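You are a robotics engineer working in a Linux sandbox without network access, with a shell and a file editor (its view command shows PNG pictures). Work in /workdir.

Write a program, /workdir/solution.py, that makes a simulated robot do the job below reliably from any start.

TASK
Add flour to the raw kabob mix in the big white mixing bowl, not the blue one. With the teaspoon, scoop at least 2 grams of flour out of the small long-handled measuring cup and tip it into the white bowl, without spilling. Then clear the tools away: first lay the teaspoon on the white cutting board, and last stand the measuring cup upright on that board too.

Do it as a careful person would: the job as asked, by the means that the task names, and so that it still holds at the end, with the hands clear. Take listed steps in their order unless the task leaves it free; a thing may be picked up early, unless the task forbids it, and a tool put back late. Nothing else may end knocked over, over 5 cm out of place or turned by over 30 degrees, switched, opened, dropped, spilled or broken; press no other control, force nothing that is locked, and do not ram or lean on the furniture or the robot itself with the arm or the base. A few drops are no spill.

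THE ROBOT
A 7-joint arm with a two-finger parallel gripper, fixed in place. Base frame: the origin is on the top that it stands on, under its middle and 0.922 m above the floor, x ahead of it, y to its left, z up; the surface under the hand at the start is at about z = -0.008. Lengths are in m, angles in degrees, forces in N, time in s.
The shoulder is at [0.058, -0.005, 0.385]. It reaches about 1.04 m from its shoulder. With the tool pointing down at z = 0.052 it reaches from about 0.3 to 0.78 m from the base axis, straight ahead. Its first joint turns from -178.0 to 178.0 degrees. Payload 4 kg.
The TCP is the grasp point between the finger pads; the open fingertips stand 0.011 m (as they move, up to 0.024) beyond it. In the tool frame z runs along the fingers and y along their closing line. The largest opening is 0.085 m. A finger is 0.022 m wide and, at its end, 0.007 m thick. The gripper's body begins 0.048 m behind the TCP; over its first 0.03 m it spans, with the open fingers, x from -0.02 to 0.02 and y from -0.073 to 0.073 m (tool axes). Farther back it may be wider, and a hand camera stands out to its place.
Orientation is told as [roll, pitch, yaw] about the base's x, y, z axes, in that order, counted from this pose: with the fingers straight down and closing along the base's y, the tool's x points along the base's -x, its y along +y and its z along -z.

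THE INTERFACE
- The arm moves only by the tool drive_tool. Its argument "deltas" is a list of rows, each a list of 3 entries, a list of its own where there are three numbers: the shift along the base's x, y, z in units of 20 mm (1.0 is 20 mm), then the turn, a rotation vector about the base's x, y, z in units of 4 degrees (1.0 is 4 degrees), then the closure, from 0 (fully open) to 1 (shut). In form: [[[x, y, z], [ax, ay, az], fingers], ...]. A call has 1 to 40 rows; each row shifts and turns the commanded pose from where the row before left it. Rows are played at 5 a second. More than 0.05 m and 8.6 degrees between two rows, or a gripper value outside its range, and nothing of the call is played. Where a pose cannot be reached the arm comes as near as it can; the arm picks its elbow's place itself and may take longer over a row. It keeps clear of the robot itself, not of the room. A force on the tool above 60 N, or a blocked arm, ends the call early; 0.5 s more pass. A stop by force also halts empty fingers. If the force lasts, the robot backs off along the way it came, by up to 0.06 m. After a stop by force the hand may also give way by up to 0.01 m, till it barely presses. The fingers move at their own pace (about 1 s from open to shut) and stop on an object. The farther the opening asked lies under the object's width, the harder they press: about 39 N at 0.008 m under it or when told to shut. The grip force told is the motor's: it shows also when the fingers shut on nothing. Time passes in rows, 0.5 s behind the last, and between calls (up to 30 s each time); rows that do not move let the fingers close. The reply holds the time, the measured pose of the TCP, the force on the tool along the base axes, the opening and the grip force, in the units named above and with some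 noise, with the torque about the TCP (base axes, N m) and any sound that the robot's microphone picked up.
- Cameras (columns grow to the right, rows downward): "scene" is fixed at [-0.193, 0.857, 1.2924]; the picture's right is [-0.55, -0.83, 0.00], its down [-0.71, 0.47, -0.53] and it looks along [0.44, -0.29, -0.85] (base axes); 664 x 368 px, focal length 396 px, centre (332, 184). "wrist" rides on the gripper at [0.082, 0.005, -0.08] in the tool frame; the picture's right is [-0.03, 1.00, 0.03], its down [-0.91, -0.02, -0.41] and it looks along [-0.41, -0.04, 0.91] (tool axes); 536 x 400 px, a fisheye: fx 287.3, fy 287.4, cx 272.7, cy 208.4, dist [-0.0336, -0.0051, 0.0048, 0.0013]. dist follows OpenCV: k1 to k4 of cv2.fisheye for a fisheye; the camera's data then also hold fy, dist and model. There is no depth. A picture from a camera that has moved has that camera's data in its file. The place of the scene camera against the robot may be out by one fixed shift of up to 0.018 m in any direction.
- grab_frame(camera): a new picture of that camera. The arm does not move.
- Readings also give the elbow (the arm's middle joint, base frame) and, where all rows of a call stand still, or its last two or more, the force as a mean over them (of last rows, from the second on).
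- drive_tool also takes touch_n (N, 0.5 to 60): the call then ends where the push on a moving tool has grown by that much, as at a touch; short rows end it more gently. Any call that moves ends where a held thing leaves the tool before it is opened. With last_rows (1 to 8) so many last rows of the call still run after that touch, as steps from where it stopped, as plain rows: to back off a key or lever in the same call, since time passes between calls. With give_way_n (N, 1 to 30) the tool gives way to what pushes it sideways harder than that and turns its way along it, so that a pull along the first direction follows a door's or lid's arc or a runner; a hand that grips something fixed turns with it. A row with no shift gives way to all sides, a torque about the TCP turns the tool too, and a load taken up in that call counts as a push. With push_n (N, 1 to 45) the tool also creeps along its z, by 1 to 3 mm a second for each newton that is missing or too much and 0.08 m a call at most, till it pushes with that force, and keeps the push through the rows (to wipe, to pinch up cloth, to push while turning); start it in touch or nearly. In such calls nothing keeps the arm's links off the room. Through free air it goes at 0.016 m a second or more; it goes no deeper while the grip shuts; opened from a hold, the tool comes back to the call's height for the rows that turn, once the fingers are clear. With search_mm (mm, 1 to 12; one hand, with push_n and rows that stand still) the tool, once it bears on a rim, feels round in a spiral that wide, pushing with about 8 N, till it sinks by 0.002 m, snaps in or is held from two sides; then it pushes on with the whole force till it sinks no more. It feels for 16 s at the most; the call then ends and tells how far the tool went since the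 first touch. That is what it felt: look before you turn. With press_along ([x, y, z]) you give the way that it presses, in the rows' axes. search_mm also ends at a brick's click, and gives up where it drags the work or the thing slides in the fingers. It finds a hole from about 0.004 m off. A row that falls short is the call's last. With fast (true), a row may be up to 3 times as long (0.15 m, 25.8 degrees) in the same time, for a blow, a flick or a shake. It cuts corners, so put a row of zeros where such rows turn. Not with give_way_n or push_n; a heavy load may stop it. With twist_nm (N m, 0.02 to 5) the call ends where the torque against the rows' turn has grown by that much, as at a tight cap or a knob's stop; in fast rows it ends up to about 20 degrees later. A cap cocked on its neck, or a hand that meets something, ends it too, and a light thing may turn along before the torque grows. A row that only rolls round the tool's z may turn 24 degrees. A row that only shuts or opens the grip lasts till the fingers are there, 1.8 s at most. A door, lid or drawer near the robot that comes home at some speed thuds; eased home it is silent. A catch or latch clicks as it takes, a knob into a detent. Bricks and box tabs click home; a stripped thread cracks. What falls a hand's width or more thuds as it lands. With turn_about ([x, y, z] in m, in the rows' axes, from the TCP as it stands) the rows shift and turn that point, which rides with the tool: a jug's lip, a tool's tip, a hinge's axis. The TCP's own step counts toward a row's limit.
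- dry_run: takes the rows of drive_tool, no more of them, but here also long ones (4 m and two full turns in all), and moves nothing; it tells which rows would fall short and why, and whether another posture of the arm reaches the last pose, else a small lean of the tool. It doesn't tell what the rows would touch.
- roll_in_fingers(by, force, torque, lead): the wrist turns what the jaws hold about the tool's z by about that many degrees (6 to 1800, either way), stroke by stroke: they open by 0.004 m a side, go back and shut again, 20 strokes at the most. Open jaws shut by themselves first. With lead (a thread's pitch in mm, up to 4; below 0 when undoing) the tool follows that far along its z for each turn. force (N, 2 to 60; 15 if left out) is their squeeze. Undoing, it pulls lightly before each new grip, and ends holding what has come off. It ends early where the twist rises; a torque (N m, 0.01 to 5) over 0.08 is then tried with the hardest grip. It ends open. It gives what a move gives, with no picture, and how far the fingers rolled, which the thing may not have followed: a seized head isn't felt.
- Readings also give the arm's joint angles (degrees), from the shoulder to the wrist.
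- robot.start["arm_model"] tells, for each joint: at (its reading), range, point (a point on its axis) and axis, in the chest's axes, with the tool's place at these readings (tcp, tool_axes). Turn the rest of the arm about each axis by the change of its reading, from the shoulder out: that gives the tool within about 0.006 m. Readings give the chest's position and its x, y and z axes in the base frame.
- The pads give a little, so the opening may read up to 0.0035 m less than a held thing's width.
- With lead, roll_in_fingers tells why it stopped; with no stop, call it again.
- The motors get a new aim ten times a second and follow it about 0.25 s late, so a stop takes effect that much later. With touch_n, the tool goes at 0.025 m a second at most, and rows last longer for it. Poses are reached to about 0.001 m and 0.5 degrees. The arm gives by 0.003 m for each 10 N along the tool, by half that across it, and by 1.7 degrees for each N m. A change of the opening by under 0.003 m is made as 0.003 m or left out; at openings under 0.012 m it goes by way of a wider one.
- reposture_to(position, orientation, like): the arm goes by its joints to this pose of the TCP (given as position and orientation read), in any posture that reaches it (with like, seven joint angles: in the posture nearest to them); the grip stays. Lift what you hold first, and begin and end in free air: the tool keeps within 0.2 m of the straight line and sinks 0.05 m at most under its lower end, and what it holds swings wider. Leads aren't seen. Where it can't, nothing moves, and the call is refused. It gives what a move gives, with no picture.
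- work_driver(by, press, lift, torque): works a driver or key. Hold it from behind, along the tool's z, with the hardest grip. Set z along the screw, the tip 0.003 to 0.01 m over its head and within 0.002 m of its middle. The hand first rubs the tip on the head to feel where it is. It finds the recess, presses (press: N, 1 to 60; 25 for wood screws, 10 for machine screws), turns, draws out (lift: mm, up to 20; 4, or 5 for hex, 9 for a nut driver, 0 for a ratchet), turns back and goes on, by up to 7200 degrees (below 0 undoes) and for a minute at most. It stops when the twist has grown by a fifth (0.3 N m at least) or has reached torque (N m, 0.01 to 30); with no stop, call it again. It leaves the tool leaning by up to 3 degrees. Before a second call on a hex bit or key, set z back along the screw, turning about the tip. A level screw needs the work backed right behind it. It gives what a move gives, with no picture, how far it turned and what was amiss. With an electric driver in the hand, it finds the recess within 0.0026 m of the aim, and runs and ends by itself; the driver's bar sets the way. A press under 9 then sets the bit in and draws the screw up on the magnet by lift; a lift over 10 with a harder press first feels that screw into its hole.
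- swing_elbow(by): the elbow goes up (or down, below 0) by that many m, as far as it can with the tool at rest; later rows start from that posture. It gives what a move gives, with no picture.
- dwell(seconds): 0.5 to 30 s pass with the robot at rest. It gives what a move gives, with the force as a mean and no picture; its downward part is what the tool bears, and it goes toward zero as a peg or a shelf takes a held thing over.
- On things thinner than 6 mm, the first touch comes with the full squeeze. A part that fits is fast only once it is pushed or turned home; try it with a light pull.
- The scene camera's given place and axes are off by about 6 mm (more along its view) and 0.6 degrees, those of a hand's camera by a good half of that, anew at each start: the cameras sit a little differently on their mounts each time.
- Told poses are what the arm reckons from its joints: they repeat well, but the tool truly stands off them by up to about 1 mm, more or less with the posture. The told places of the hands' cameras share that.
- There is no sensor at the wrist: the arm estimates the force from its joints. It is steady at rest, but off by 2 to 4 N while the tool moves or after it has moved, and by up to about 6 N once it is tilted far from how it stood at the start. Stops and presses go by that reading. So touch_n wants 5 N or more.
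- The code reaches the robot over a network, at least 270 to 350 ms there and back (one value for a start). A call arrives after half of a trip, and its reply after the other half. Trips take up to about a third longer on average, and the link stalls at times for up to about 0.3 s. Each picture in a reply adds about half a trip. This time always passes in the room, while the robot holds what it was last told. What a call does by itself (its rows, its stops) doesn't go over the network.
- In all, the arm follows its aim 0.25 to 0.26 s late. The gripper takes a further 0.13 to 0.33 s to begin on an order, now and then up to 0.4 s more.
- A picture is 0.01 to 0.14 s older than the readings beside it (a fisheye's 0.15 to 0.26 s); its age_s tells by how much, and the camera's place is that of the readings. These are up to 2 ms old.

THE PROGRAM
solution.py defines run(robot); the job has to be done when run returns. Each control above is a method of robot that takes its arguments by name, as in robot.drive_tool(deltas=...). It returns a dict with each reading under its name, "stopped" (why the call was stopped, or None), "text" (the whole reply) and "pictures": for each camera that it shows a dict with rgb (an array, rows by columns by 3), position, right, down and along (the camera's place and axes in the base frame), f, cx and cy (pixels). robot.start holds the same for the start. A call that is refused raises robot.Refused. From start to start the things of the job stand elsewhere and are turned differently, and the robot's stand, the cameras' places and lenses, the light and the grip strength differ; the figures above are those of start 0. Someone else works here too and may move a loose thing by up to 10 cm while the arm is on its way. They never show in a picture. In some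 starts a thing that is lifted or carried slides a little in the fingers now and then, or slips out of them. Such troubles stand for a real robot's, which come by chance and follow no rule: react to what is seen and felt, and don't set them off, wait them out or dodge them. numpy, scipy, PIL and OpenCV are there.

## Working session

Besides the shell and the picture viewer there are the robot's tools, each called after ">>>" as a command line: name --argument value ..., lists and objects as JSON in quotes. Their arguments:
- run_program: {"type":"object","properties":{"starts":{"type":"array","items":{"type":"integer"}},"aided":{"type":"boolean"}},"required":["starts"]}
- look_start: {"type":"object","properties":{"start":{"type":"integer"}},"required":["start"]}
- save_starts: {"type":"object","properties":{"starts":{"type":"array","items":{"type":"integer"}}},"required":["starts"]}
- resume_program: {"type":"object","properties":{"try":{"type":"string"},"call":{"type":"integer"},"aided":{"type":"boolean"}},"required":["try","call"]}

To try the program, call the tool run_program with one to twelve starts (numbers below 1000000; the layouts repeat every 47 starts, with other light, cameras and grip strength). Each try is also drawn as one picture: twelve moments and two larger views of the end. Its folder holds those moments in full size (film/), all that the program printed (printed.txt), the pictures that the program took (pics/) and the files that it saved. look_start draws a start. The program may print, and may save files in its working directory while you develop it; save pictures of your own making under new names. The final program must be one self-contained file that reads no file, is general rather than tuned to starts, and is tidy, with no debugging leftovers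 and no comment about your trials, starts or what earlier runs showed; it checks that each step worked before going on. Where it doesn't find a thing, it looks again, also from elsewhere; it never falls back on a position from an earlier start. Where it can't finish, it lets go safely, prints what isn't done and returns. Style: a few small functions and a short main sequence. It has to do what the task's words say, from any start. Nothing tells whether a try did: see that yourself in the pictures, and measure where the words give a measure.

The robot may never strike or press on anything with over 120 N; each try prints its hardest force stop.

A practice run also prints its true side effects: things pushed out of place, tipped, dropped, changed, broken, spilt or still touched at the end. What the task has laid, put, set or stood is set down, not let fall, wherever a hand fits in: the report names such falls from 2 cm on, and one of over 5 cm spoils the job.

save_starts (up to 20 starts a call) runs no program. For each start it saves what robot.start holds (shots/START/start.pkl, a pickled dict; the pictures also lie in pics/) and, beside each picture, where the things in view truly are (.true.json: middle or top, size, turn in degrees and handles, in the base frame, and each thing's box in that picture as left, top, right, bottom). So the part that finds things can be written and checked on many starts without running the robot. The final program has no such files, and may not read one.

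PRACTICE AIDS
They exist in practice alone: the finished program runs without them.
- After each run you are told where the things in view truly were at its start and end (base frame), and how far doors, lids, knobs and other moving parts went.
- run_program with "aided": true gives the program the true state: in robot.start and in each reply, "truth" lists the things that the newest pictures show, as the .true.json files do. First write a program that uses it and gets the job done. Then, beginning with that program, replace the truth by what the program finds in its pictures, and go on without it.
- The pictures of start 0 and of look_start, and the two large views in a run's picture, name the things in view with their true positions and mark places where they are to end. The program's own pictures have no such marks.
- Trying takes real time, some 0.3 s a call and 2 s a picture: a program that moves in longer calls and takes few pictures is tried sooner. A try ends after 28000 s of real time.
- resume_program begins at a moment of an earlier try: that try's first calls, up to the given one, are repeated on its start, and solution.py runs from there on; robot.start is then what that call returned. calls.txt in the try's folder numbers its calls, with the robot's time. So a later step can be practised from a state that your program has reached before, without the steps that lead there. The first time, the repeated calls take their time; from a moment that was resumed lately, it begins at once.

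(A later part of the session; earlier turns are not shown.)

```bash
cd /workdir && ls -la . dev && cat dev/mo.py
```

```text
.:
total 44
drwxr-xr-x  7 agent agent  4096 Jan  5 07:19 .
drwxr-xr-x 22 root  root   4096 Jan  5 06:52 ..
drwxr-xr-x  2 agent agent  4096 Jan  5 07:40 dev
drwxr-xr-x  2 agent agent  4096 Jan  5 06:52 pics
drwxr-xr-x 16 agent agent  4096 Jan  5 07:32 runs
drwxr-xr-x 38 agent agent  4096 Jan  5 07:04 shots
-rw-r--r--  1 agent agent 12089 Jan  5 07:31 solution.py
drwxr-xr-x  3 agent agent  4096 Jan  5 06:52 start0

dev:
total 25276
drwxr-xr-x 2 agent agent    4096 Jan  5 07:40 .
drwxr-xr-x 7 agent agent    4096 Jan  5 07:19 ..
-rw-r--r-- 1 agent agent    4682 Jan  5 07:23 aid1.py
-rw-r--r-- 1 agent agent    3939 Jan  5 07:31 aid2.py
-rw-r--r-- 1 agent agent    1061 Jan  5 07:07 k.py
-rw-r--r-- 1 agent agent    2460 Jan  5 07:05 lib0.py
-rw-r--r-- 1 agent agent    3558 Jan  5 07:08 lib1.py
-rw-r--r-- 1 agent agent 2399753 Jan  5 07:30 m.png
-rw-r--r-- 1 agent agent    8150 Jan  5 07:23 mo.py
-rw-r--r-- 1 agent agent    1027 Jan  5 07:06 mont.py
-rw-r--r-- 1 agent agent 7080557 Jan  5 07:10 q32.pkl
-rw-r--r-- 1 agent agent  910667 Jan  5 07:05 s27.png
-rw-r--r-- 1 agent agent 4009799 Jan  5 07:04 sc0.png
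-rw-r--r-- 1 agent agent 4032591 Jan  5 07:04 sc1.png
-rw-r--r-- 1 agent agent 4078866 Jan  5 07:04 sc2.png
-rw-r--r-- 1 agent agent    9648 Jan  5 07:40 se.py
-rw-r--r-- 1 agent agent     702 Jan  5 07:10 t1.py
-rw-r--r-- 1 agent agent     551 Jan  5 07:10 t2.py
-rw-r--r-- 1 agent agent    1129 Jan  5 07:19 t3.py
-rw-r--r-- 1 agent agent    1270 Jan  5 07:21 t4.py
-rw-r--r-- 1 agent agent     793 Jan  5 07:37 t5.py
-rw-r--r-- 1 agent agent    1224 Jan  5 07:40 t6.py
-rw-r--r-- 1 agent agent     638 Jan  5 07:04 tab.py
-rw-r--r-- 1 agent agent    2854 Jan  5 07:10 vis.py
-rw-r--r-- 1 agent agent 3268934 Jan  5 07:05 wr0.png
from itertools import product
import cv2, pickle
import numpy as np
from scipy.spatial.transform import Rotation as Rot
np.set_printoptions(precision=4,suppress=True,linewidth=200)

UP = np.array([0.0, 0.0, 1.0])
FLIP = np.diag([1.0, -1.0, -1.0, 1.0])
FINGERTIP = np.array([0.011, 0.0235])
# Balls round the hand (x, y, z, radius), in hand axes: x to the camera's side, z to the wrist.
HAND = np.array([[0, 0, .02, .025], [0, .04, .06, .03], [0, -.04, .06, .03], [0, 0, .11, .045], [.08, 0, .09, .03],
                 [.02, 0, .17, .07], [0, 0, .24, .05], [0, 0, .31, .06]])

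def wrap(angle): return (angle + 180) % 360 - 180
def unit(angle): return np.array([np.cos(np.radians(angle)), np.sin(np.radians(angle)), 0.0])
def bearing(v): return np.degrees(np.arctan2(v[..., 1], v[..., 0]))

def frame(place=(0, 0, 0), heading=0, pitch=0, roll=0):
    m = np.eye(4)
    m[:3, :3] = Rot.from_euler("ZYX", [heading, pitch, roll], degrees=True).as_matrix()
    m[:3, 3] = place
    return m
inv=np.linalg.inv
def apply(m, points): return np.asarray(points) @ m[:3, :3].T + m[:3, 3]
class Trouble(Exception): pass

def steps(poses, shift, turn):
    way = [poses[0]]
    for a, b in zip(poses, poses[1:]):
        n = max(np.linalg.norm(b[:3] - a[:3]) / shift, np.abs(b[3:] - a[3:]).sum() / turn)
        way += list(np.linspace(a, b, int(np.ceil(n)) + 1)[1:])
    return np.array(way)

class Arm:
    def __init__(self, robot):
        self.robot, model = robot, robot.start["arm_model"]
        joints = np.array([*model["point"][1::2], model["tcp"]])
        self.links = np.linalg.norm(np.diff(joints, axis=0), axis=1)
        self.shoulder = joints[0] + robot.start["chest position"]
        self.closure, self.counter, self.round, self.board = 0.0, 0.0, {}, None
        self.reading = robot.start
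        self.settle(bearing(np.array(robot.start["position"])) + robot.start["joint angles"][6])

    def hand(self):
        roll, pitch, yaw = self.reading["orientation"]
        return frame(self.reading["position"], yaw + 180, -pitch, -roll)

    def pose_of(self, hand, near=None):
        near = bearing(hand[:3, 3] - self.shoulder) if near is None else near
        heading, pitch, roll = Rot.from_matrix(hand[:3, :3]).as_euler("ZYX", degrees=True)
        return np.array([*hand[:3, 3], near + wrap(heading - near), pitch, roll])

    def settle(self, near):
        self.pose = self.pose_of(self.hand(), near)

    def joints(self, poses):
        axes = Rot.from_euler("ZYX", poses[:, 3:], degrees=True)
        upper, fore, hand = self.links
        wrist = poses[:, :3] + axes.apply(UP * hand) - self.shoulder
        span = np.linalg.norm(wrist, axis=1)
        q4 = np.arccos(np.clip((span ** 2 - upper ** 2 - fore ** 2) / (2 * upper * fore), -1, 1))
        q2 = np.arccos(wrist[:, 2] / span) - np.arctan2(fore * np.sin(q4), upper + fore * np.cos(q4))
        q1 = np.radians(bearing(wrist))
        q5, q6, q7 = (Rot.from_euler("ZY", np.c_[q1, q2 + q4]).inv() * axes * Rot.from_euler("y", np.pi)).as_euler("ZYZ").T
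        return np.degrees(np.c_[q1, q2, 0 * q1, q4, -q5, q6, -q7]), span

    def room(self, poses, parts=False):
        q, span = self.joints(poses)
        twist = poses[:, 3] - q[:, 0]
        axes = Rot.from_euler("ZYX", poses[:, 3:], degrees=True).as_matrix()
        balls = poses[:, None, :3] + HAND[:, :3] @ axes.transpose(0, 2, 1)
        height = balls[..., 2] - self.counter
        gaps = [self.links[:2].sum() - 0.004 - span, span - 0.27, (114 - q[:, 5]) * 0.003, (155 - abs(twist)) * 0.001,
                height - HAND[:, 3]]
        for middle, radius, top in self.round.values():
            out = np.linalg.norm(balls[..., :2] - middle[:2], axis=-1) - radius
            gaps.append(np.hypot(out, np.maximum(height - top, 0)) - HAND[:, 3])
        if self.board is not None:
            u, v, _ = np.moveaxis(apply(inv(self.board), balls), -1, 0)
            gaps += [np.maximum(0.09 - v, 0.47 - height) - HAND[:, 3], 0.84 - u - HAND[:, 3]]
        if parts: return np.array([g.min() for g in gaps])
        return min(g.min() for g in gaps)

    def route(self, hands, over):
        poses = [self.pose_of(hands[0])]
        for hand in hands[1:]:
            poses.append(self.pose_of(hand, poses[-1][3]))
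        lifted = [np.r_[p[:2], max(p[2], self.counter + over), p[3:]] for p in (self.pose, poses[0])]
        return [self.pose, *lifted, *poses]

    def rows(self, way):
        axes = Rot.from_euler("ZYX", way[:, 3:], degrees=True)
        turns = (axes[1:] * axes[:-1].inv()).as_rotvec(degrees=True)
        return [[list(s / 0.02), list(t / 4), self.closure] for s, t in zip(np.diff(way[:, :3], axis=0), turns)]

    def choose(self, options, over=0.19):
        """options: (cost, hands, tag)"""
        ranked = []
        for cost, hands, tag in options:
            poses = self.route(hands, over)
            room = self.room(np.array(poses[3:]))
            if room > 0:
                ranked.append((cost - min(room, 0.025) + abs(poses[3][3]-self.pose[3])*0.00005, poses, hands, tag))
        for c, poses, hands, tag in sorted(ranked, key=lambda r: r[0])[:8]:
            t=self.robot.dry_run(deltas=self.rows(steps(poses, 0.2, 40)))["text"]
            if "would fall short" not in t:
                print('  chose',tag,'room',(self.room(np.array(poses[3:]),True)*1000).round())
                return hands
            print('  dry',tag,t)
        return None

    def drive(self, poses, shift=0.04, turn=8, **stops):
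        way = steps([self.pose, *poses], shift, turn)
        for i in range(0, len(way) - 1, 40):
            self.reading = self.robot.drive_tool(deltas=self.rows(way[i:i + 41]), **stops)
            self.pose = way[i:i + 41][-1]
            if self.reading["stopped"] or "out of reach" in self.reading["text"]:
                print('STOP',self.reading["stopped"],[l for l in self.reading["text"].split('\n') if 'reach' in l])
                self.settle(self.pose[3])
                return False
        return True

    def travel(self, hand, over=0.19, **pace):
        return self.drive(self.route([hand], over)[1:], **pace)

    def follow(self, hands, **pace):
        return self.drive(self.route(hands, 0)[3:], **pace)

    def grip(self, opening):
        self.closure = 1 - opening / 0.085
        self.reading = self.robot.drive_tool(deltas=[[[0, 0, 0], [0, 0, 0], self.closure]] * 2)
        return self.reading["finger_gap"]

def raised(hand, by): return frame(UP * by) @ hand

def spoon_grip(lean, roll=0, at=-0.030):
    return frame([at, 0, 0.0008], 0, 0, roll) @ frame(pitch=-lean) @ frame([FINGERTIP[0], 0, FINGERTIP[1]])

TIP = frame([0.07, 0, 0.011])
SCOOP = np.array([[-1, 75, 56], [-2, 25, 56], [1, 5, 56], [10, 5, 48], [21, 6, 39], [25, 15, 30], [26, 30, 17], [26, 48, 2], [22, 66, -5]])
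def scoop(cup, heading, roll, swing, hold):
    out=[]
    for x,z,pitch in SCOOP:
        k=np.clip(pitch/35,0,1)
        out.append(frame(cup, heading+swing*(1-k)) @ frame([x/1000,0,z/1000],0,pitch) @ frame([0,0,-.003],roll=roll*k) @ frame([0,0,.003])@inv(TIP) @ hold)
    return out
def scoop_options(arm,cup,hold):
    az=bearing(cup-arm.shoulder)
    for side,off,roll,swing in product((1,-1),range(0,150,10),(0,8,16,24),(0,25)):
        yield roll*0.0015+swing*0.0002, scoop(cup,az+side*off,-side*roll,-side*swing,hold),(side*off,roll,swing)
def pour_options(arm,bowl,hold):
    az=bearing(bowl-arm.shoulder)
    for off,roll,swing,near in product(range(-140,141,20),(0,30,-30,60,-60),(0,40,-40,80,-80),(0,0.03)):
        pitch=78-roll**2/225
        yield abs(roll)*0.0002+abs(swing)*0.0001+near*.3,[frame(bowl-near*unit(az)+UP*np.interp(k,[0,.25,.6,1],[.165,.15,.105,.095]),az+off+swing*k,-5+k*(pitch+5),roll*k)@inv(TIP)@hold for k in np.linspace(0,1,7)],(off,roll,swing,near)
def view_options(arm,eye,target,distance,heading):
    az=bearing(target-arm.shoulder)
    for off,tilt in product(range(-120,121,20),(0,10,20,30,-10,-20)):
        yield abs(off)*0.0001+abs(tilt)*0.001,[frame(target,az,-tilt)@frame(UP*distance,heading-az+off,-12)@frame(-eye)],(off,tilt)
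def cup_grip(heading,lean):
    return frame(UP*0.040,heading,-lean)
```

```bash
cd /workdir && cat dev/se.py && cat dev/aid2.py
```

```text
from mo import *
from scipy.optimize import least_squares, minimize
from scipy import ndimage

class View:
    def __init__(self, picture, hand=None, opening=0.0):
        self.picture, self.hand, self.opening = picture, hand, opening
        self.told = frame(picture["position"])
        self.told[:3, :3] = Rot.from_matrix(np.array([picture[k] for k in ("right", "down", "along")]).T).as_matrix()
        self.camera = self.told
        self.rgb = np.float32(picture["rgb"])
        shade = cv2.GaussianBlur(np.log(self.rgb + 15), (0, 0), 0.6)
        edges = ((cv2.Scharr(shade, -1, 1, 0) + 1j * cv2.Scharr(shade, -1, 0, 1)) ** 2).sum(-1)
        edges /= abs(edges) + 2 * np.median(abs(edges))
        edges = np.dstack([edges.real, edges.imag])
        self.edges = cv2.GaussianBlur(edges, (0, 0), 0.7) - cv2.GaussianBlur(edges, (0, 0), 12)

    def project(self, points):
        local, p = apply(inv(self.camera), points), self.picture
        off = np.hypot(local[..., :1], local[..., 1:2]) + 1e-9
        angle = np.minimum(np.arctan2(off, local[..., 2:]), 1.5)
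        bent = angle * np.polyval([*p["dist"][::-1], 1], angle ** 2) if "dist" in p else np.tan(angle)
        return local[..., :2] / off * bent * [p["f"], p.get("fy", p["f"])] + [p["cx"], p["cy"]]

    def sees(self, points):
        pixels = self.project(points)
        seen = ((pixels > 3) & (pixels < np.array(self.rgb.shape[1::-1]) - 4)).all(-1)
        if self.hand is None:
            return seen
        eye, local = apply(inv(self.hand), self.camera[:3, 3]), apply(inv(self.hand), points)
        seen &= np.linalg.norm(pixels - np.array(self.rgb.shape[1::-1]) / 2, axis=-1) < 0.5 * self.rgb.shape[1]
        for x in (0.013, -0.013):
            _, y, z = np.moveaxis(eye + (local - eye) * (x - eye[0]) / np.minimum(local[..., :1] - eye[0], -1e-6), -1, 0)
            seen &= (local[..., 0] > x) | (z < -0.026) | ((abs(y) < self.opening / 2 - 0.003) & (z < 0.03))
        return seen

    def sample(self, image, points):
        return cv2.remap(image, np.float32(self.project(points)), None, cv2.INTER_LINEAR)

def grid(base, xs, ys, step):
    x, y = np.meshgrid(np.arange(*xs, step), np.arange(*ys, step))
    return apply(base, np.dstack([x, y, 0 * x]))

def colours(views, points):
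    seen = np.array([v.sees(points) for v in views])[..., None]
    return sum(v.sample(v.rgb, points) * s for v, s in zip(views, seen)) / np.float32(np.maximum(seen.sum(0), 1))

def support(views, points, tangents):
    total = count = 0
    for view in views:
        way = (view.project(points + 0.001 * tangents) - view.project(points)) @ [1, 1j]
        seen = view.sees(points)
        total = total - seen * (view.sample(view.edges, points) @ [1, 1j] * np.exp(-2j * np.angle(way))).real
        count = count + seen
    return total / np.maximum(count, min(len(views), 3))

def find_board(views):
    step = 0.006
    points = grid(frame(UP * 0.005), (-1.2, 1.2), (-1.2, 1.2), step)
    rgb = colours(views, points)
    red, green, blue = np.moveaxis(rgb + 10, -1, 0)
    greens = np.float32((green > 1.1 * red) & (green > 1.8 * blue))
    reds = np.float32((red > 2.6 * green) & (red > 130))
    light = np.maximum(np.clip((rgb.min(-1) - 50) / 50, 0, 1), np.maximum(greens, reds))
    food = np.minimum(cv2.blur(greens, (41, 41)) / 0.05, 1) * np.minimum(cv2.blur(reds, (61, 61)) / 0.005, 1)
    best = (0, None)
    for heading in range(0, 180, 2):
        local = abs(apply(frame(heading=-heading), grid(frame(), (-0.3, 0.301), (-0.3, 0.301), step)))
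        out = (local[..., :2] - [0.206, 0.165]).max(-1)
        inner, outer = (out < 0) & (out > -0.05), (out > 0) & (out < 0.04)
        score = cv2.filter2D(light, -1, inner / inner.sum() - outer / outer.sum()) * food
        if score.max() > best[0]:
            best = score.max(), frame(points.reshape(-1, 3)[score.argmax()], heading)
    return best

def calibrate(views, points, z0=None):
    sift, found, pairs = cv2.SIFT_create(2500, contrastThreshold=0.01), [], []
    for view in views:
        keys, marks = sift.detectAndCompute(np.uint8(view.sample(view.rgb, points).mean(-1)), np.uint8(view.sees(points)))
        places = points[0, 0] + np.array([k.pt for k in keys]) @ [points[0, 1] - points[0, 0], points[1, 0] - points[0, 0]]
        for other, other_places, other_marks in found:
            both = np.array([(places[m.queryIdx], other_places[m.trainIdx]) for m in cv2.BFMatcher(crossCheck=True).match(marks, other_marks)])
            both = both[np.linalg.norm(both[:, 0] - both[:, 1], axis=1) < 0.02]
            pairs.append([(v, apply(inv(v.told), both[:, i])) for i, v in enumerate((view, other))])
        found.append((view, places, marks))

    def land(view, rays, guess):
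        camera = view.told @ frame(guess[:3] / 1000, *guess[3:6] / 10)
        rays = rays @ camera[:3, :3].T
        return 1000 * (camera[:2, 3] + rays[:, :2] * (guess[6] / 1000 - camera[2, 3]) / rays[:, 2:])

    def misfit(guess):
        return np.concatenate([(land(*a, guess) - land(*b, guess)).ravel() for a, b in pairs] + [guess[:6] / 200] * 4000+([[(guess[6]-z0*1000)/5]*4000] if z0 is not None else []))

    guess = np.zeros(7)
    for tolerance in (4, 0.5):
        s = least_squares(misfit, guess, loss="cauchy", f_scale=tolerance); guess=s.x
    print('   calib',guess.round(1),len(s.fun)//2,np.median(abs(s.fun)).round(2))
    return frame(guess[:3] / 1000, *guess[3:6] / 10), guess[6] / 1000

def outline(corners, count, halo=0.004):
    """Evenly spaced points, tangents and weights along a counter-clockwise line, and along a quiet line outside it."""
    corners = np.array(corners, float)
    along = np.r_[0, np.cumsum(np.linalg.norm(np.diff(corners, axis=0), axis=1))]
    points = np.array([np.interp(np.linspace(0, along[-1], count), along, c) for c in corners.T]).T
    tangents = np.gradient(points, axis=0)
    tangents /= np.linalg.norm(tangents, axis=1, keepdims=True)
    return np.r_[points, points + halo * np.cross(tangents, UP)], np.r_[tangents, tangents], np.repeat([1, -0.5], count) / count

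def oval(a, b, z, x=0.0, reach=175):
    return [[x, 0, z] + unit(t) * [a, b, 0] for t in np.linspace(-reach, reach, 72)]

def mirrored(side):
    return np.r_[side, np.array(side)[::-1] * [1, -1, 1]] / 1000

SPOON = [outline(mirrored([[26,-3.5,12],[29,-7.5,11.5],[34,-11,11],[40,-13.2,11],[47,-13.6,11],[54,-12.6,11],[61,-10,11],[66,-6.5,11],[69,-2.5,11]]), 36),
         outline(mirrored([[20, 2, 13], [10, 2, 13.5], [-10, 2.8, 10], [-30, 3.7, 5.5], [-50, 4.4, 2], [-64, 4.4, 2], [-68, 3, 2], [-70, 1, 2]]), 56)]
CUP = [outline(oval(0.0345, 0.0345, 0.043), 48, 0.005)]
CUP_HANDLE = [outline(mirrored([[40, -8.5, 43], [96, -10.5, 43], [102, -8, 43], [105, -3, 43]]), 48)]
BOWL = [outline(oval(0.126, 0.126, 0.114), 90, 0.008)]

def search(views, shape, base, xs, ys, step, headings=(0,), sizes=(1,), layer=0.005):
    """Scores for the shape at each place of a grid, at its best heading and size."""
    places = grid(base, xs, ys, step)
    level = lambda z: shape[0][0][0, 2] + np.round((z - shape[0][0][0, 2]) / layer) * layer
    fields = {z: [np.float32(support(views, places + UP * z, base[:3, :3] @ unit(t))) for t in (0, 45)]
              for z in np.unique(level(np.concatenate([p[0][:, 2] for p in shape])))}
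    pad = int(max(np.abs(p[0][:, :2]).max() for p in shape) * 1.1 / step) + 2
    rows, columns = places.shape[:2]
    fields = {z: np.pad(f, ((0, 0), (pad, pad), (pad, pad))) for z, f in fields.items()}
    tried, scores = list(product(headings, sizes)), []
    for heading, size in tried:
        parts = []
        for points, tangents, weights in shape:
            cells = np.round(apply(frame(heading=heading), points * size) / step).astype(int) + pad
            mix = np.float32(weights[:, None] * np.array([unit(2 * (b + heading))[:2] for b in bearing(tangents)]))
            parts.append(sum(m[k] * fields[z][k, j:j + rows, i:i + columns] for (i, j, _), z, m in zip(cells, level(points[:, 2]), mix) for k in (0, 1)))
        scores.append(np.min(parts, 0) / 2 + np.mean(parts, 0) / 2)
    best, which = np.max(scores, 0), np.argmax(scores, 0)
    peaks = np.argwhere(best == ndimage.maximum_filter(best, int(0.02 / step)))
    peaks = sorted(map(tuple, peaks), key=lambda p: -best[p])[:12]
    return [(best[p], frame(places[p], bearing(base[:, 0]) + tried[which[p]][0]), tried[which[p]][1]) for p in peaks]

def fit(views, shape, place, spread, rounds=10):
    """Tunes the numbers given to place(), which returns a frame, till the shape lies on edges. Returns score and numbers."""
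    random, middle, spread = np.random.default_rng(0), np.zeros(len(spread)), np.array(spread, float)
    limit, cover = 3 * spread, np.diag(spread ** 2)
    for _ in range(rounds):
        trials = np.clip(np.r_[[middle], random.multivariate_normal(middle, cover, 200)], -limit, limit)
        frames = np.array([place(*t) for t in trials])
        turn = frames[:, :3, :3].transpose(0, 2, 1)
        parts = [support(views, p @ turn + frames[:, None, :3, 3], t @ turn) @ w for p, t, w in shape]
        scores = np.min(parts, 0) / 2 + np.mean(parts, 0) / 2
        elite = trials[np.argsort(-scores)[:20]]
        cover = 0.7 * np.atleast_2d(np.cov(elite.T)) + 0.3 * cover * 0.5
        middle = elite.mean(0)
    return scores.max(), elite[0]

def scaled(size):
    return np.diag([size, size, size, 1])

def refine(views, shape, at, size, slack=0.002, turn=2, grow=0.015):
    score, (x, y, t, g) = fit(views, shape, lambda x, y, t, g: at @ frame([x, y, 0], t) @ scaled(size + g), [slack, slack, turn, grow])
    return score, at @ frame([x, y, 0], t), size + g
import builtins
_f=open('dbg.txt','w')
def print(*a): builtins.print(*a,file=_f,flush=True)
def run(robot):
    a=Arm(robot); T={t['name']:t for t in robot.start['truth']}; log=[]
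    z0=a.counter=T['teaspoon']['foot_top_z'][0]
    w=robot.start['pictures']['wrist']; eye=apply(inv(a.hand()),w['position'])
    F=lambda n: frame([*T[n]['centre'][:2],z0],T[n]['yaw'])
    CUP='measuring cup of flour'
    def note(tag,held=None):
        T.update({t['name']:t for t in a.reading['truth']})
        print(tag,a.reading['time_s'],np.round(a.reading['joint angles']).astype(int),a.reading['finger_gap'],*( [(apply(inv(a.hand()),T[held]['centre'])*1000).round(1),T[held]['tilt'],a.reading['gripper_force']] if held else [T['teaspoon']['centre']]))
    def look(tag,held=None):
        r=robot.grab_frame(camera='wrist'); a.reading['truth']=r['truth']; note(tag,held)
        log.append(dict(tag=tag,pic=r['pictures']['wrist'],hand=a.hand(),truth={k:T[k] for k in ('teaspoon',CUP,'mixing bowl','cutting board')},gap=a.reading['finger_gap']))
        pickle.dump(log,open('log.pkl','wb'))
        a.round.update(bowl=(F('mixing bowl')[:3,3],.126,.115),cup=(apply(F(CUP),[-.0345*T[CUP]['size'][0]/.14,0,0]),.036,.044))
    def pick(opts,**kw):
        r=[(c-min(m,0.025),i,h) for i,(c,h,t) in enumerate(opts) for m in [a.room(np.array(a.route(h,0)[3:]))] if m>0]
        if not r: raise Trouble('no way')
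        return min(r)[2]
    def jump(hand):
        p=a.pose_of(hand); q=a.joints(p[None])[0][0]
        if abs(q[4])>90: q[4:]=wrap(q[4]+180),-q[5],wrap(q[6]+180)
        try:
            a.reading=robot.reposture_to(position=list(p[:3]),orientation=[-p[5],-p[4],wrap(p[3]+180)],like=list(q))
            a.settle(p[3]); print('  jump',q.round(),((a.pose-p)*[1e3,1e3,1e3,1,1,1]).round(1),a.reading['stopped']); a.pose=p
        except robot.Refused as e: print('refused',e)
    def view(t,d,h,tag):
        jump(pick(view_options(a,eye,t,d,h))[0]); look(tag)
    a.board=F('cutting board'); look('start')
    try:
        for u,v,off in ((.1,-.08,60),(.36,-.02,40),(.38,-.22,40),(.62,-.18,0),(.5,0,-50),(.38,-.12,-50)):
            t=apply(a.board,[u,v,0]); view(t,0.3,bearing(t-a.shoulder)+off,'survey')
        if T['cutting board']['yaw']<-70:
            for u,v in ((.2,-.2),(.1,-.4)):
                jump(a.board@frame([u,v,.42],190,70)); look('room')
            return
        t=a.round['cup'][0]; view(t,0.25,bearing(t-a.shoulder),'cup')
        t=F('teaspoon')[:3,3]; view(t,0.25,bearing(t-a.shoulder),'spoon')
        for k in range(3):
            sp=F('teaspoon')
            g=pick([(abs(l-32)*.001+abs(r)*.003,[sp@spoon_grip(l,r,-.02)],(l,r)) for l in (24,28,32,36,40) for r in (0,5,-5)])[0]
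            jump(raised(g,.15)); a.grip(0.05); a.follow([raised(g,0.045)]); look('pre')
            if np.abs(F('teaspoon')-sp).max()>0.003: continue
            a.grip(0.024); a.follow([raised(g,0.012)],shift=0.015); a.follow([g],shift=0.003,touch_n=7); look('down')
            if np.abs(F('teaspoon')-sp).max()>0.003: a.follow([raised(g,.15)]); continue
            a.grip(0); look('shut','teaspoon')
            a.follow([raised(g,0.06)],shift=0.015); look('up','teaspoon')
            if a.reading['finger_gap']<0.002: continue
            hold=inv(sp)@g; cup=a.round['cup'][0]
            s=pick(scoop_options(a,cup,hold)); a.follow([raised(g,.2)]); note('high','teaspoon'); jump(raised(s[0],.05)); a.follow(s[:1]); look('over','teaspoon')
            a.follow(s[1:2],shift=.01); note('in','teaspoon')
            if a.reading['finger_gap']<0.002: break
            a.follow(s[2:],shift=.004,turn=2.5); look('full','teaspoon')
            s=pick(pour_options(a,a.round['bowl'][0],hold)); a.travel(s[0],shift=.015,turn=4,over=.17); look('carry','teaspoon')
            a.follow(s[1:],shift=.012,turn=5); look('tipped','teaspoon'); a.follow(s[::-1]); look('empty','teaspoon')
            break
    except Trouble as e: print(e)
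```

```bash
cd /workdir && cat dev/t4.py dev/t5.py dev/t6.py dev/mont.py; ls runs
```

```text
from mo import *
import json,io,contextlib
class Fake:
    def __init__(s,n): s.start=pickle.load(open(f'../shots/{n}/start.pkl','rb'))
    def dry_run(s,deltas): assert len(deltas)<=40; return {'text':''}
def best(arm,opts):
    r=[(c-min(m,0.03),t,m) for c,h,t in opts for m in [arm.room(np.array(arm.route(h,0)[3:]))] if m>0]
    if not r: return None
    r=min(r); return r[1],int(r[2]*1000)
for s in range(36):
    T={x['name']:x for x in json.load(open(f'../shots/{s}/pics/000_scene.true.json'))['things']}
    a=Arm(Fake(s)); z0=a.counter=T['teaspoon']['foot_top_z'][0]
    F=lambda n: frame([*T[n]['centre'][:2],z0],T[n]['yaw'])
    a.board=F('cutting board'); cup=apply(F('measuring cup of flour'),[-.0345,0,0]); bowl=F('mixing bowl')[:3,3]; sp=F('teaspoon')
    a.round=dict(bowl=(bowl,.126,.115),cup=(cup,.036,.044))
    g=best(a,[(abs(l-32)*.001+abs(r)*.003,[sp@spoon_grip(l,r)],(l,r)) for l in (24,28,32,36,40) for r in (0,5,-5)])
    g2=best(a,[(abs(l)*.001+abs(r)*.003,[sp@frame(heading=180)@spoon_grip(l,r,-0.01)],(l,r)) for l in (0,10,20,30) for r in (0,8,-8)])
    H=spoon_grip(32)
    print(s,int(wrap(T['teaspoon']['yaw']-bearing(sp[:3,3]-a.shoulder))),'grasp',g,'rev',g2,'scoop',best(a,scoop_options(a,cup,H)),'pour',best(a,pour_options(a,bowl,H)))
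from se import *
import json,time,glob
for s in range(36):
    T={x['name']:x for x in json.load(open(f'../shots/{s}/pics/000_scene.true.json'))['things']}
    d=pickle.load(open(f'../shots/{s}/start.pkl','rb'))
    sc,b=find_board([View(d['pictures']['scene'])]); t=T['cutting board']
    print(s,round(float(sc),2),((b[:2,3]-t['centre'][:2])*1000).round(),wrap(2*(bearing(b[:,0])-t['yaw'])).round()/2,end=' | ')
print()
for r in sorted(glob.glob('../runs/00[89]*')):
    L=pickle.load(open(r+'/log.pkl','rb')); t=L[0]['truth']['cutting board']
    V=[View(l['pic'],l['hand'],l['gap']) for l in L if l['tag']=='survey']
    t0=time.time(); m,z=calibrate(V,grid(frame([*t['centre'][:2],0],t['yaw']),(0.2,0.7),(-0.4,0.15),0.001)); print(r,t['foot_top_z'][0],round(z,4),round(time.time()-t0,1))
from se import *
import json,time,glob,sys
for r in sorted(glob.glob(sys.argv[1])):
    L=pickle.load(open(r+'/log.pkl','rb')); S=[l for l in L if l['tag']=='survey']; T=S[-1]['truth']; t=T['cutting board']; z0=t['foot_top_z'][0]
    V=[View(l['pic'],l['hand'],l['gap']) for l in S]; B=frame([*t['centre'][:2],z0],t['yaw'])
    print(r)
    m,z=calibrate(V,grid(B,(0.2,0.7),(-0.4,0.15),0.001),z0)
    for v in V: v.camera=v.told@m
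    for n,shape,off,size,kw in (('mixing bowl',BOWL,0,.252,dict(step=.003,sizes=(.97,1,1.03))),('measuring cup of flour',CUP,-.0345,.14,dict(step=.002,sizes=(.98,1.02))),('teaspoon',SPOON,0,.14,dict(step=.0015,headings=range(0,360,3)))):
        t=T[n]; s=t['size'][0]/size; F=frame([*t['centre'][:2],z0],t['yaw'])@frame([off*s,0,0]); t0=time.time()
        C=search(V,shape,B,(0.15,1.0) if 'bowl' in n else (.15,.7),(-.5,.25),**kw); t1=time.time()
        C2=sorted([refine(V,shape,c[1],c[2])+(c[0],) for c in C[:3]],key=lambda c:-c[0])
        e=inv(F)@C2[0][1]
        print('  ',n[:6],[(round(float(c[3]),2),round(float(c[0]),2)) for c in C2],(e[:2,3]*1000).round(1),bearing(e[:,0]).round(1),round(C2[0][2]-s,3),'t',round(t1-t0,1),round(time.time()-t1,1),(inv(B)@C2[1][1])[:2,3].round(2))
import sys,pickle,numpy as np,cv2
def montage(ims,n=3,out='/workdir/dev/m.png',scale=1):
    h=max(i.shape[0] for i in ims); w=max(i.shape[1] for i in ims)
    ims=[np.dstack([i]*3) if i.ndim==2 else i for i in ims]
    ims=[np.pad(i.astype(np.uint8),((0,h-i.shape[0]),(0,w-i.shape[1]),(0,0))) for i in ims]
    ims=ims+[np.zeros_like(ims[0])]*(-len(ims)%n)
    im=np.vstack([np.hstack(ims[i:i+n]) for i in range(0,len(ims),n)])
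    if scale!=1: im=cv2.resize(im,None,fx=scale,fy=scale,interpolation=cv2.INTER_AREA if scale<1 else cv2.INTER_CUBIC)
    cv2.imwrite(out,im[...,::-1])
if __name__=='__main__':
    L=pickle.load(open(sys.argv[1]+'/log.pkl','rb'))
    if len(sys.argv)>2 and sys.argv[2]: L=eval('L['+sys.argv[2]+']') if ':' in sys.argv[2] else [l for l in L if l['tag'].startswith(tuple(sys.argv[2].split(',')))]
    ims=[cv2.putText(l['pic']['rgb'].copy(),l['tag'],(5,15),0,0.5,(255,255,0)) for l in L]
    montage(ims,int(sys.argv[3]) if len(sys.argv)>3 else 3,scale=float(sys.argv[4]) if len(sys.argv)>4 else 1)
004_start0
005_start32
006_start32
007_start32
008_start13
008_start2
008_start27
008_start33
009_start13
009_start2
009_start27
009_start3
009_start33
009_start5
```

```bash
cd /workdir && python3 dev/mont.py runs/009_start3 0:20 4 0.85 && cat runs/009_start3/dbg.txt; ls runs/009_start3 runs/009_start3/film
```

```text
start 0.0 [78 26 -8 95  4 59 93] 0.0853 [0.49, 0.355, -0.002]
  jump [ 53.  54.   0.  62. -13.  61.  76.] [ 0.2 -0.1 -0.5 -0.  -0.2  0.1] None
survey 3.1 [ 51  54  -2  61 -11  62  75] 0.0853 [0.49, 0.355, -0.002]
  jump [ 33.  49.   0.  72. -11.  52.  54.] [ 0.3 -0.6 -0.4  0.2 -0.2  0. ] None
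survey 6.0 [ 32  50  -1  71 -11  52  54] 0.0853 [0.49, 0.355, -0.002]
  jump [ 27.  29.   0. 115. -19.  30.  67.] [ 0.1 -0.1  0.5  0.2 -0.3 -0.1] None
survey 9.5 [ 24  29  -3 114 -16  30  66] 0.0853 [0.49, 0.355, -0.002]
  jump [ 14.  34.   0. 103.   0.  30.  -1.] [-0.4  0.1  0.  -0.1  0.2 -0.1] None
survey 14.5 [ 14  35   0 102   0  31   0] 0.0853 [0.49, 0.355, -0.002]
  jump [ 38.  56.   0.  56.  12.  62. -64.] [-0.   0.  -0.1  0.3  0.1 -0.1] None
survey 19.3 [ 38  57   2  54  10  63 -62] 0.0853 [0.49, 0.355, -0.002]
  jump [ 50.  41.   0.  90.  15.  45. -71.] [-0.5  0.2  0.7  0.1 -0.1  0.1] None
survey 22.5 [ 50  41   2  90  13  44 -69] 0.0853 [0.49, 0.355, -0.002]
  jump [ 23.  36.   0. 115.   0.  17.  -1.] [-0.2 -0.2  0.  -0.1  0.1 -0.2] None
cup 27.6 [ 22  36  -1 114   2  18  -2] 0.0853 [0.49, 0.355, -0.002]
  jump [ 40.  38.   0. 110.   0.  20.  -1.] [-0.3 -0.3 -0.3 -0.3  0.1  0.1] None
spoon 30.1 [ 39  38  -1 109   2  21  -1] 0.0853 [0.49, 0.355, -0.002]
  jump [ 20.  47.   0.  94. -47.  47. 120.] [-0.1 -0.5  0.2  0.1  0.1  0.1] None
pre 41.0 [ 16  60  -6  92 -48  36 128] 0.0503 [0.49, 0.355, -0.002]
down 46.5 [ 15  65  -9  91 -49  33 131] 0.0245 [0.49, 0.355, -0.002]
shut 49.3 [ 15  65  -9  91 -49  33 131] 0.0071 [  9.2   0.1 -28.8] 1 93.8
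up 51.7 [ 16  58  -6  93 -48  38 126] 0.0071 [  9.3  -0.7 -28.8] 1 94.2
high 54.4 [ 20  42  -1  92 -42  52 113] 0.0071 [  8.9  -0.2 -29.3] 1 93.9
  jump [25. 53.  0. 67.  7. 83. 15.] [-0.1 -0.1 -0.3  0.  -0.2  0.1] None
over 62.0 [25 57  0 68  7 78 15] 0.0071 [  9.2  -0.6 -29.1] 56 94.3
in 64.7 [25 61  0 68  8 73 14] 0.0071 [ 10.   -0.  -29.4] 56 93.9
full 72.1 [ -8  58 -17 132  19 -38  27] 0.0071 [  9.3  -0.1 -28.4] 6 93.8
carry 79.8 [ 52  84  78  35 -42  72 -67] 0.0071 [  8.6   0.5 -27.9] 5 94.4
tipped 87.7 [ 23  66  37  70 -98  59 -38] 0.0071 [  9.4   0.7 -28.5] 76 94.0
empty 93.5 [ 52  84  77  35 -42  71 -67] 0.0071 [  9.1  -0.4 -28.5] 5 93.9
runs/009_start3:
calls.txt
dbg.txt
film
film.png
log.pkl
pics
printed.txt
solution.py

runs/009_start3/film:
00_0s.png
01_6s.png
02_20s.png
03_28s.png
04_38s.png
05_43s.png
06_54s.png
07_61s.png
08_72s.png
09_80s.png
10_94s.png
11_94s.png
```

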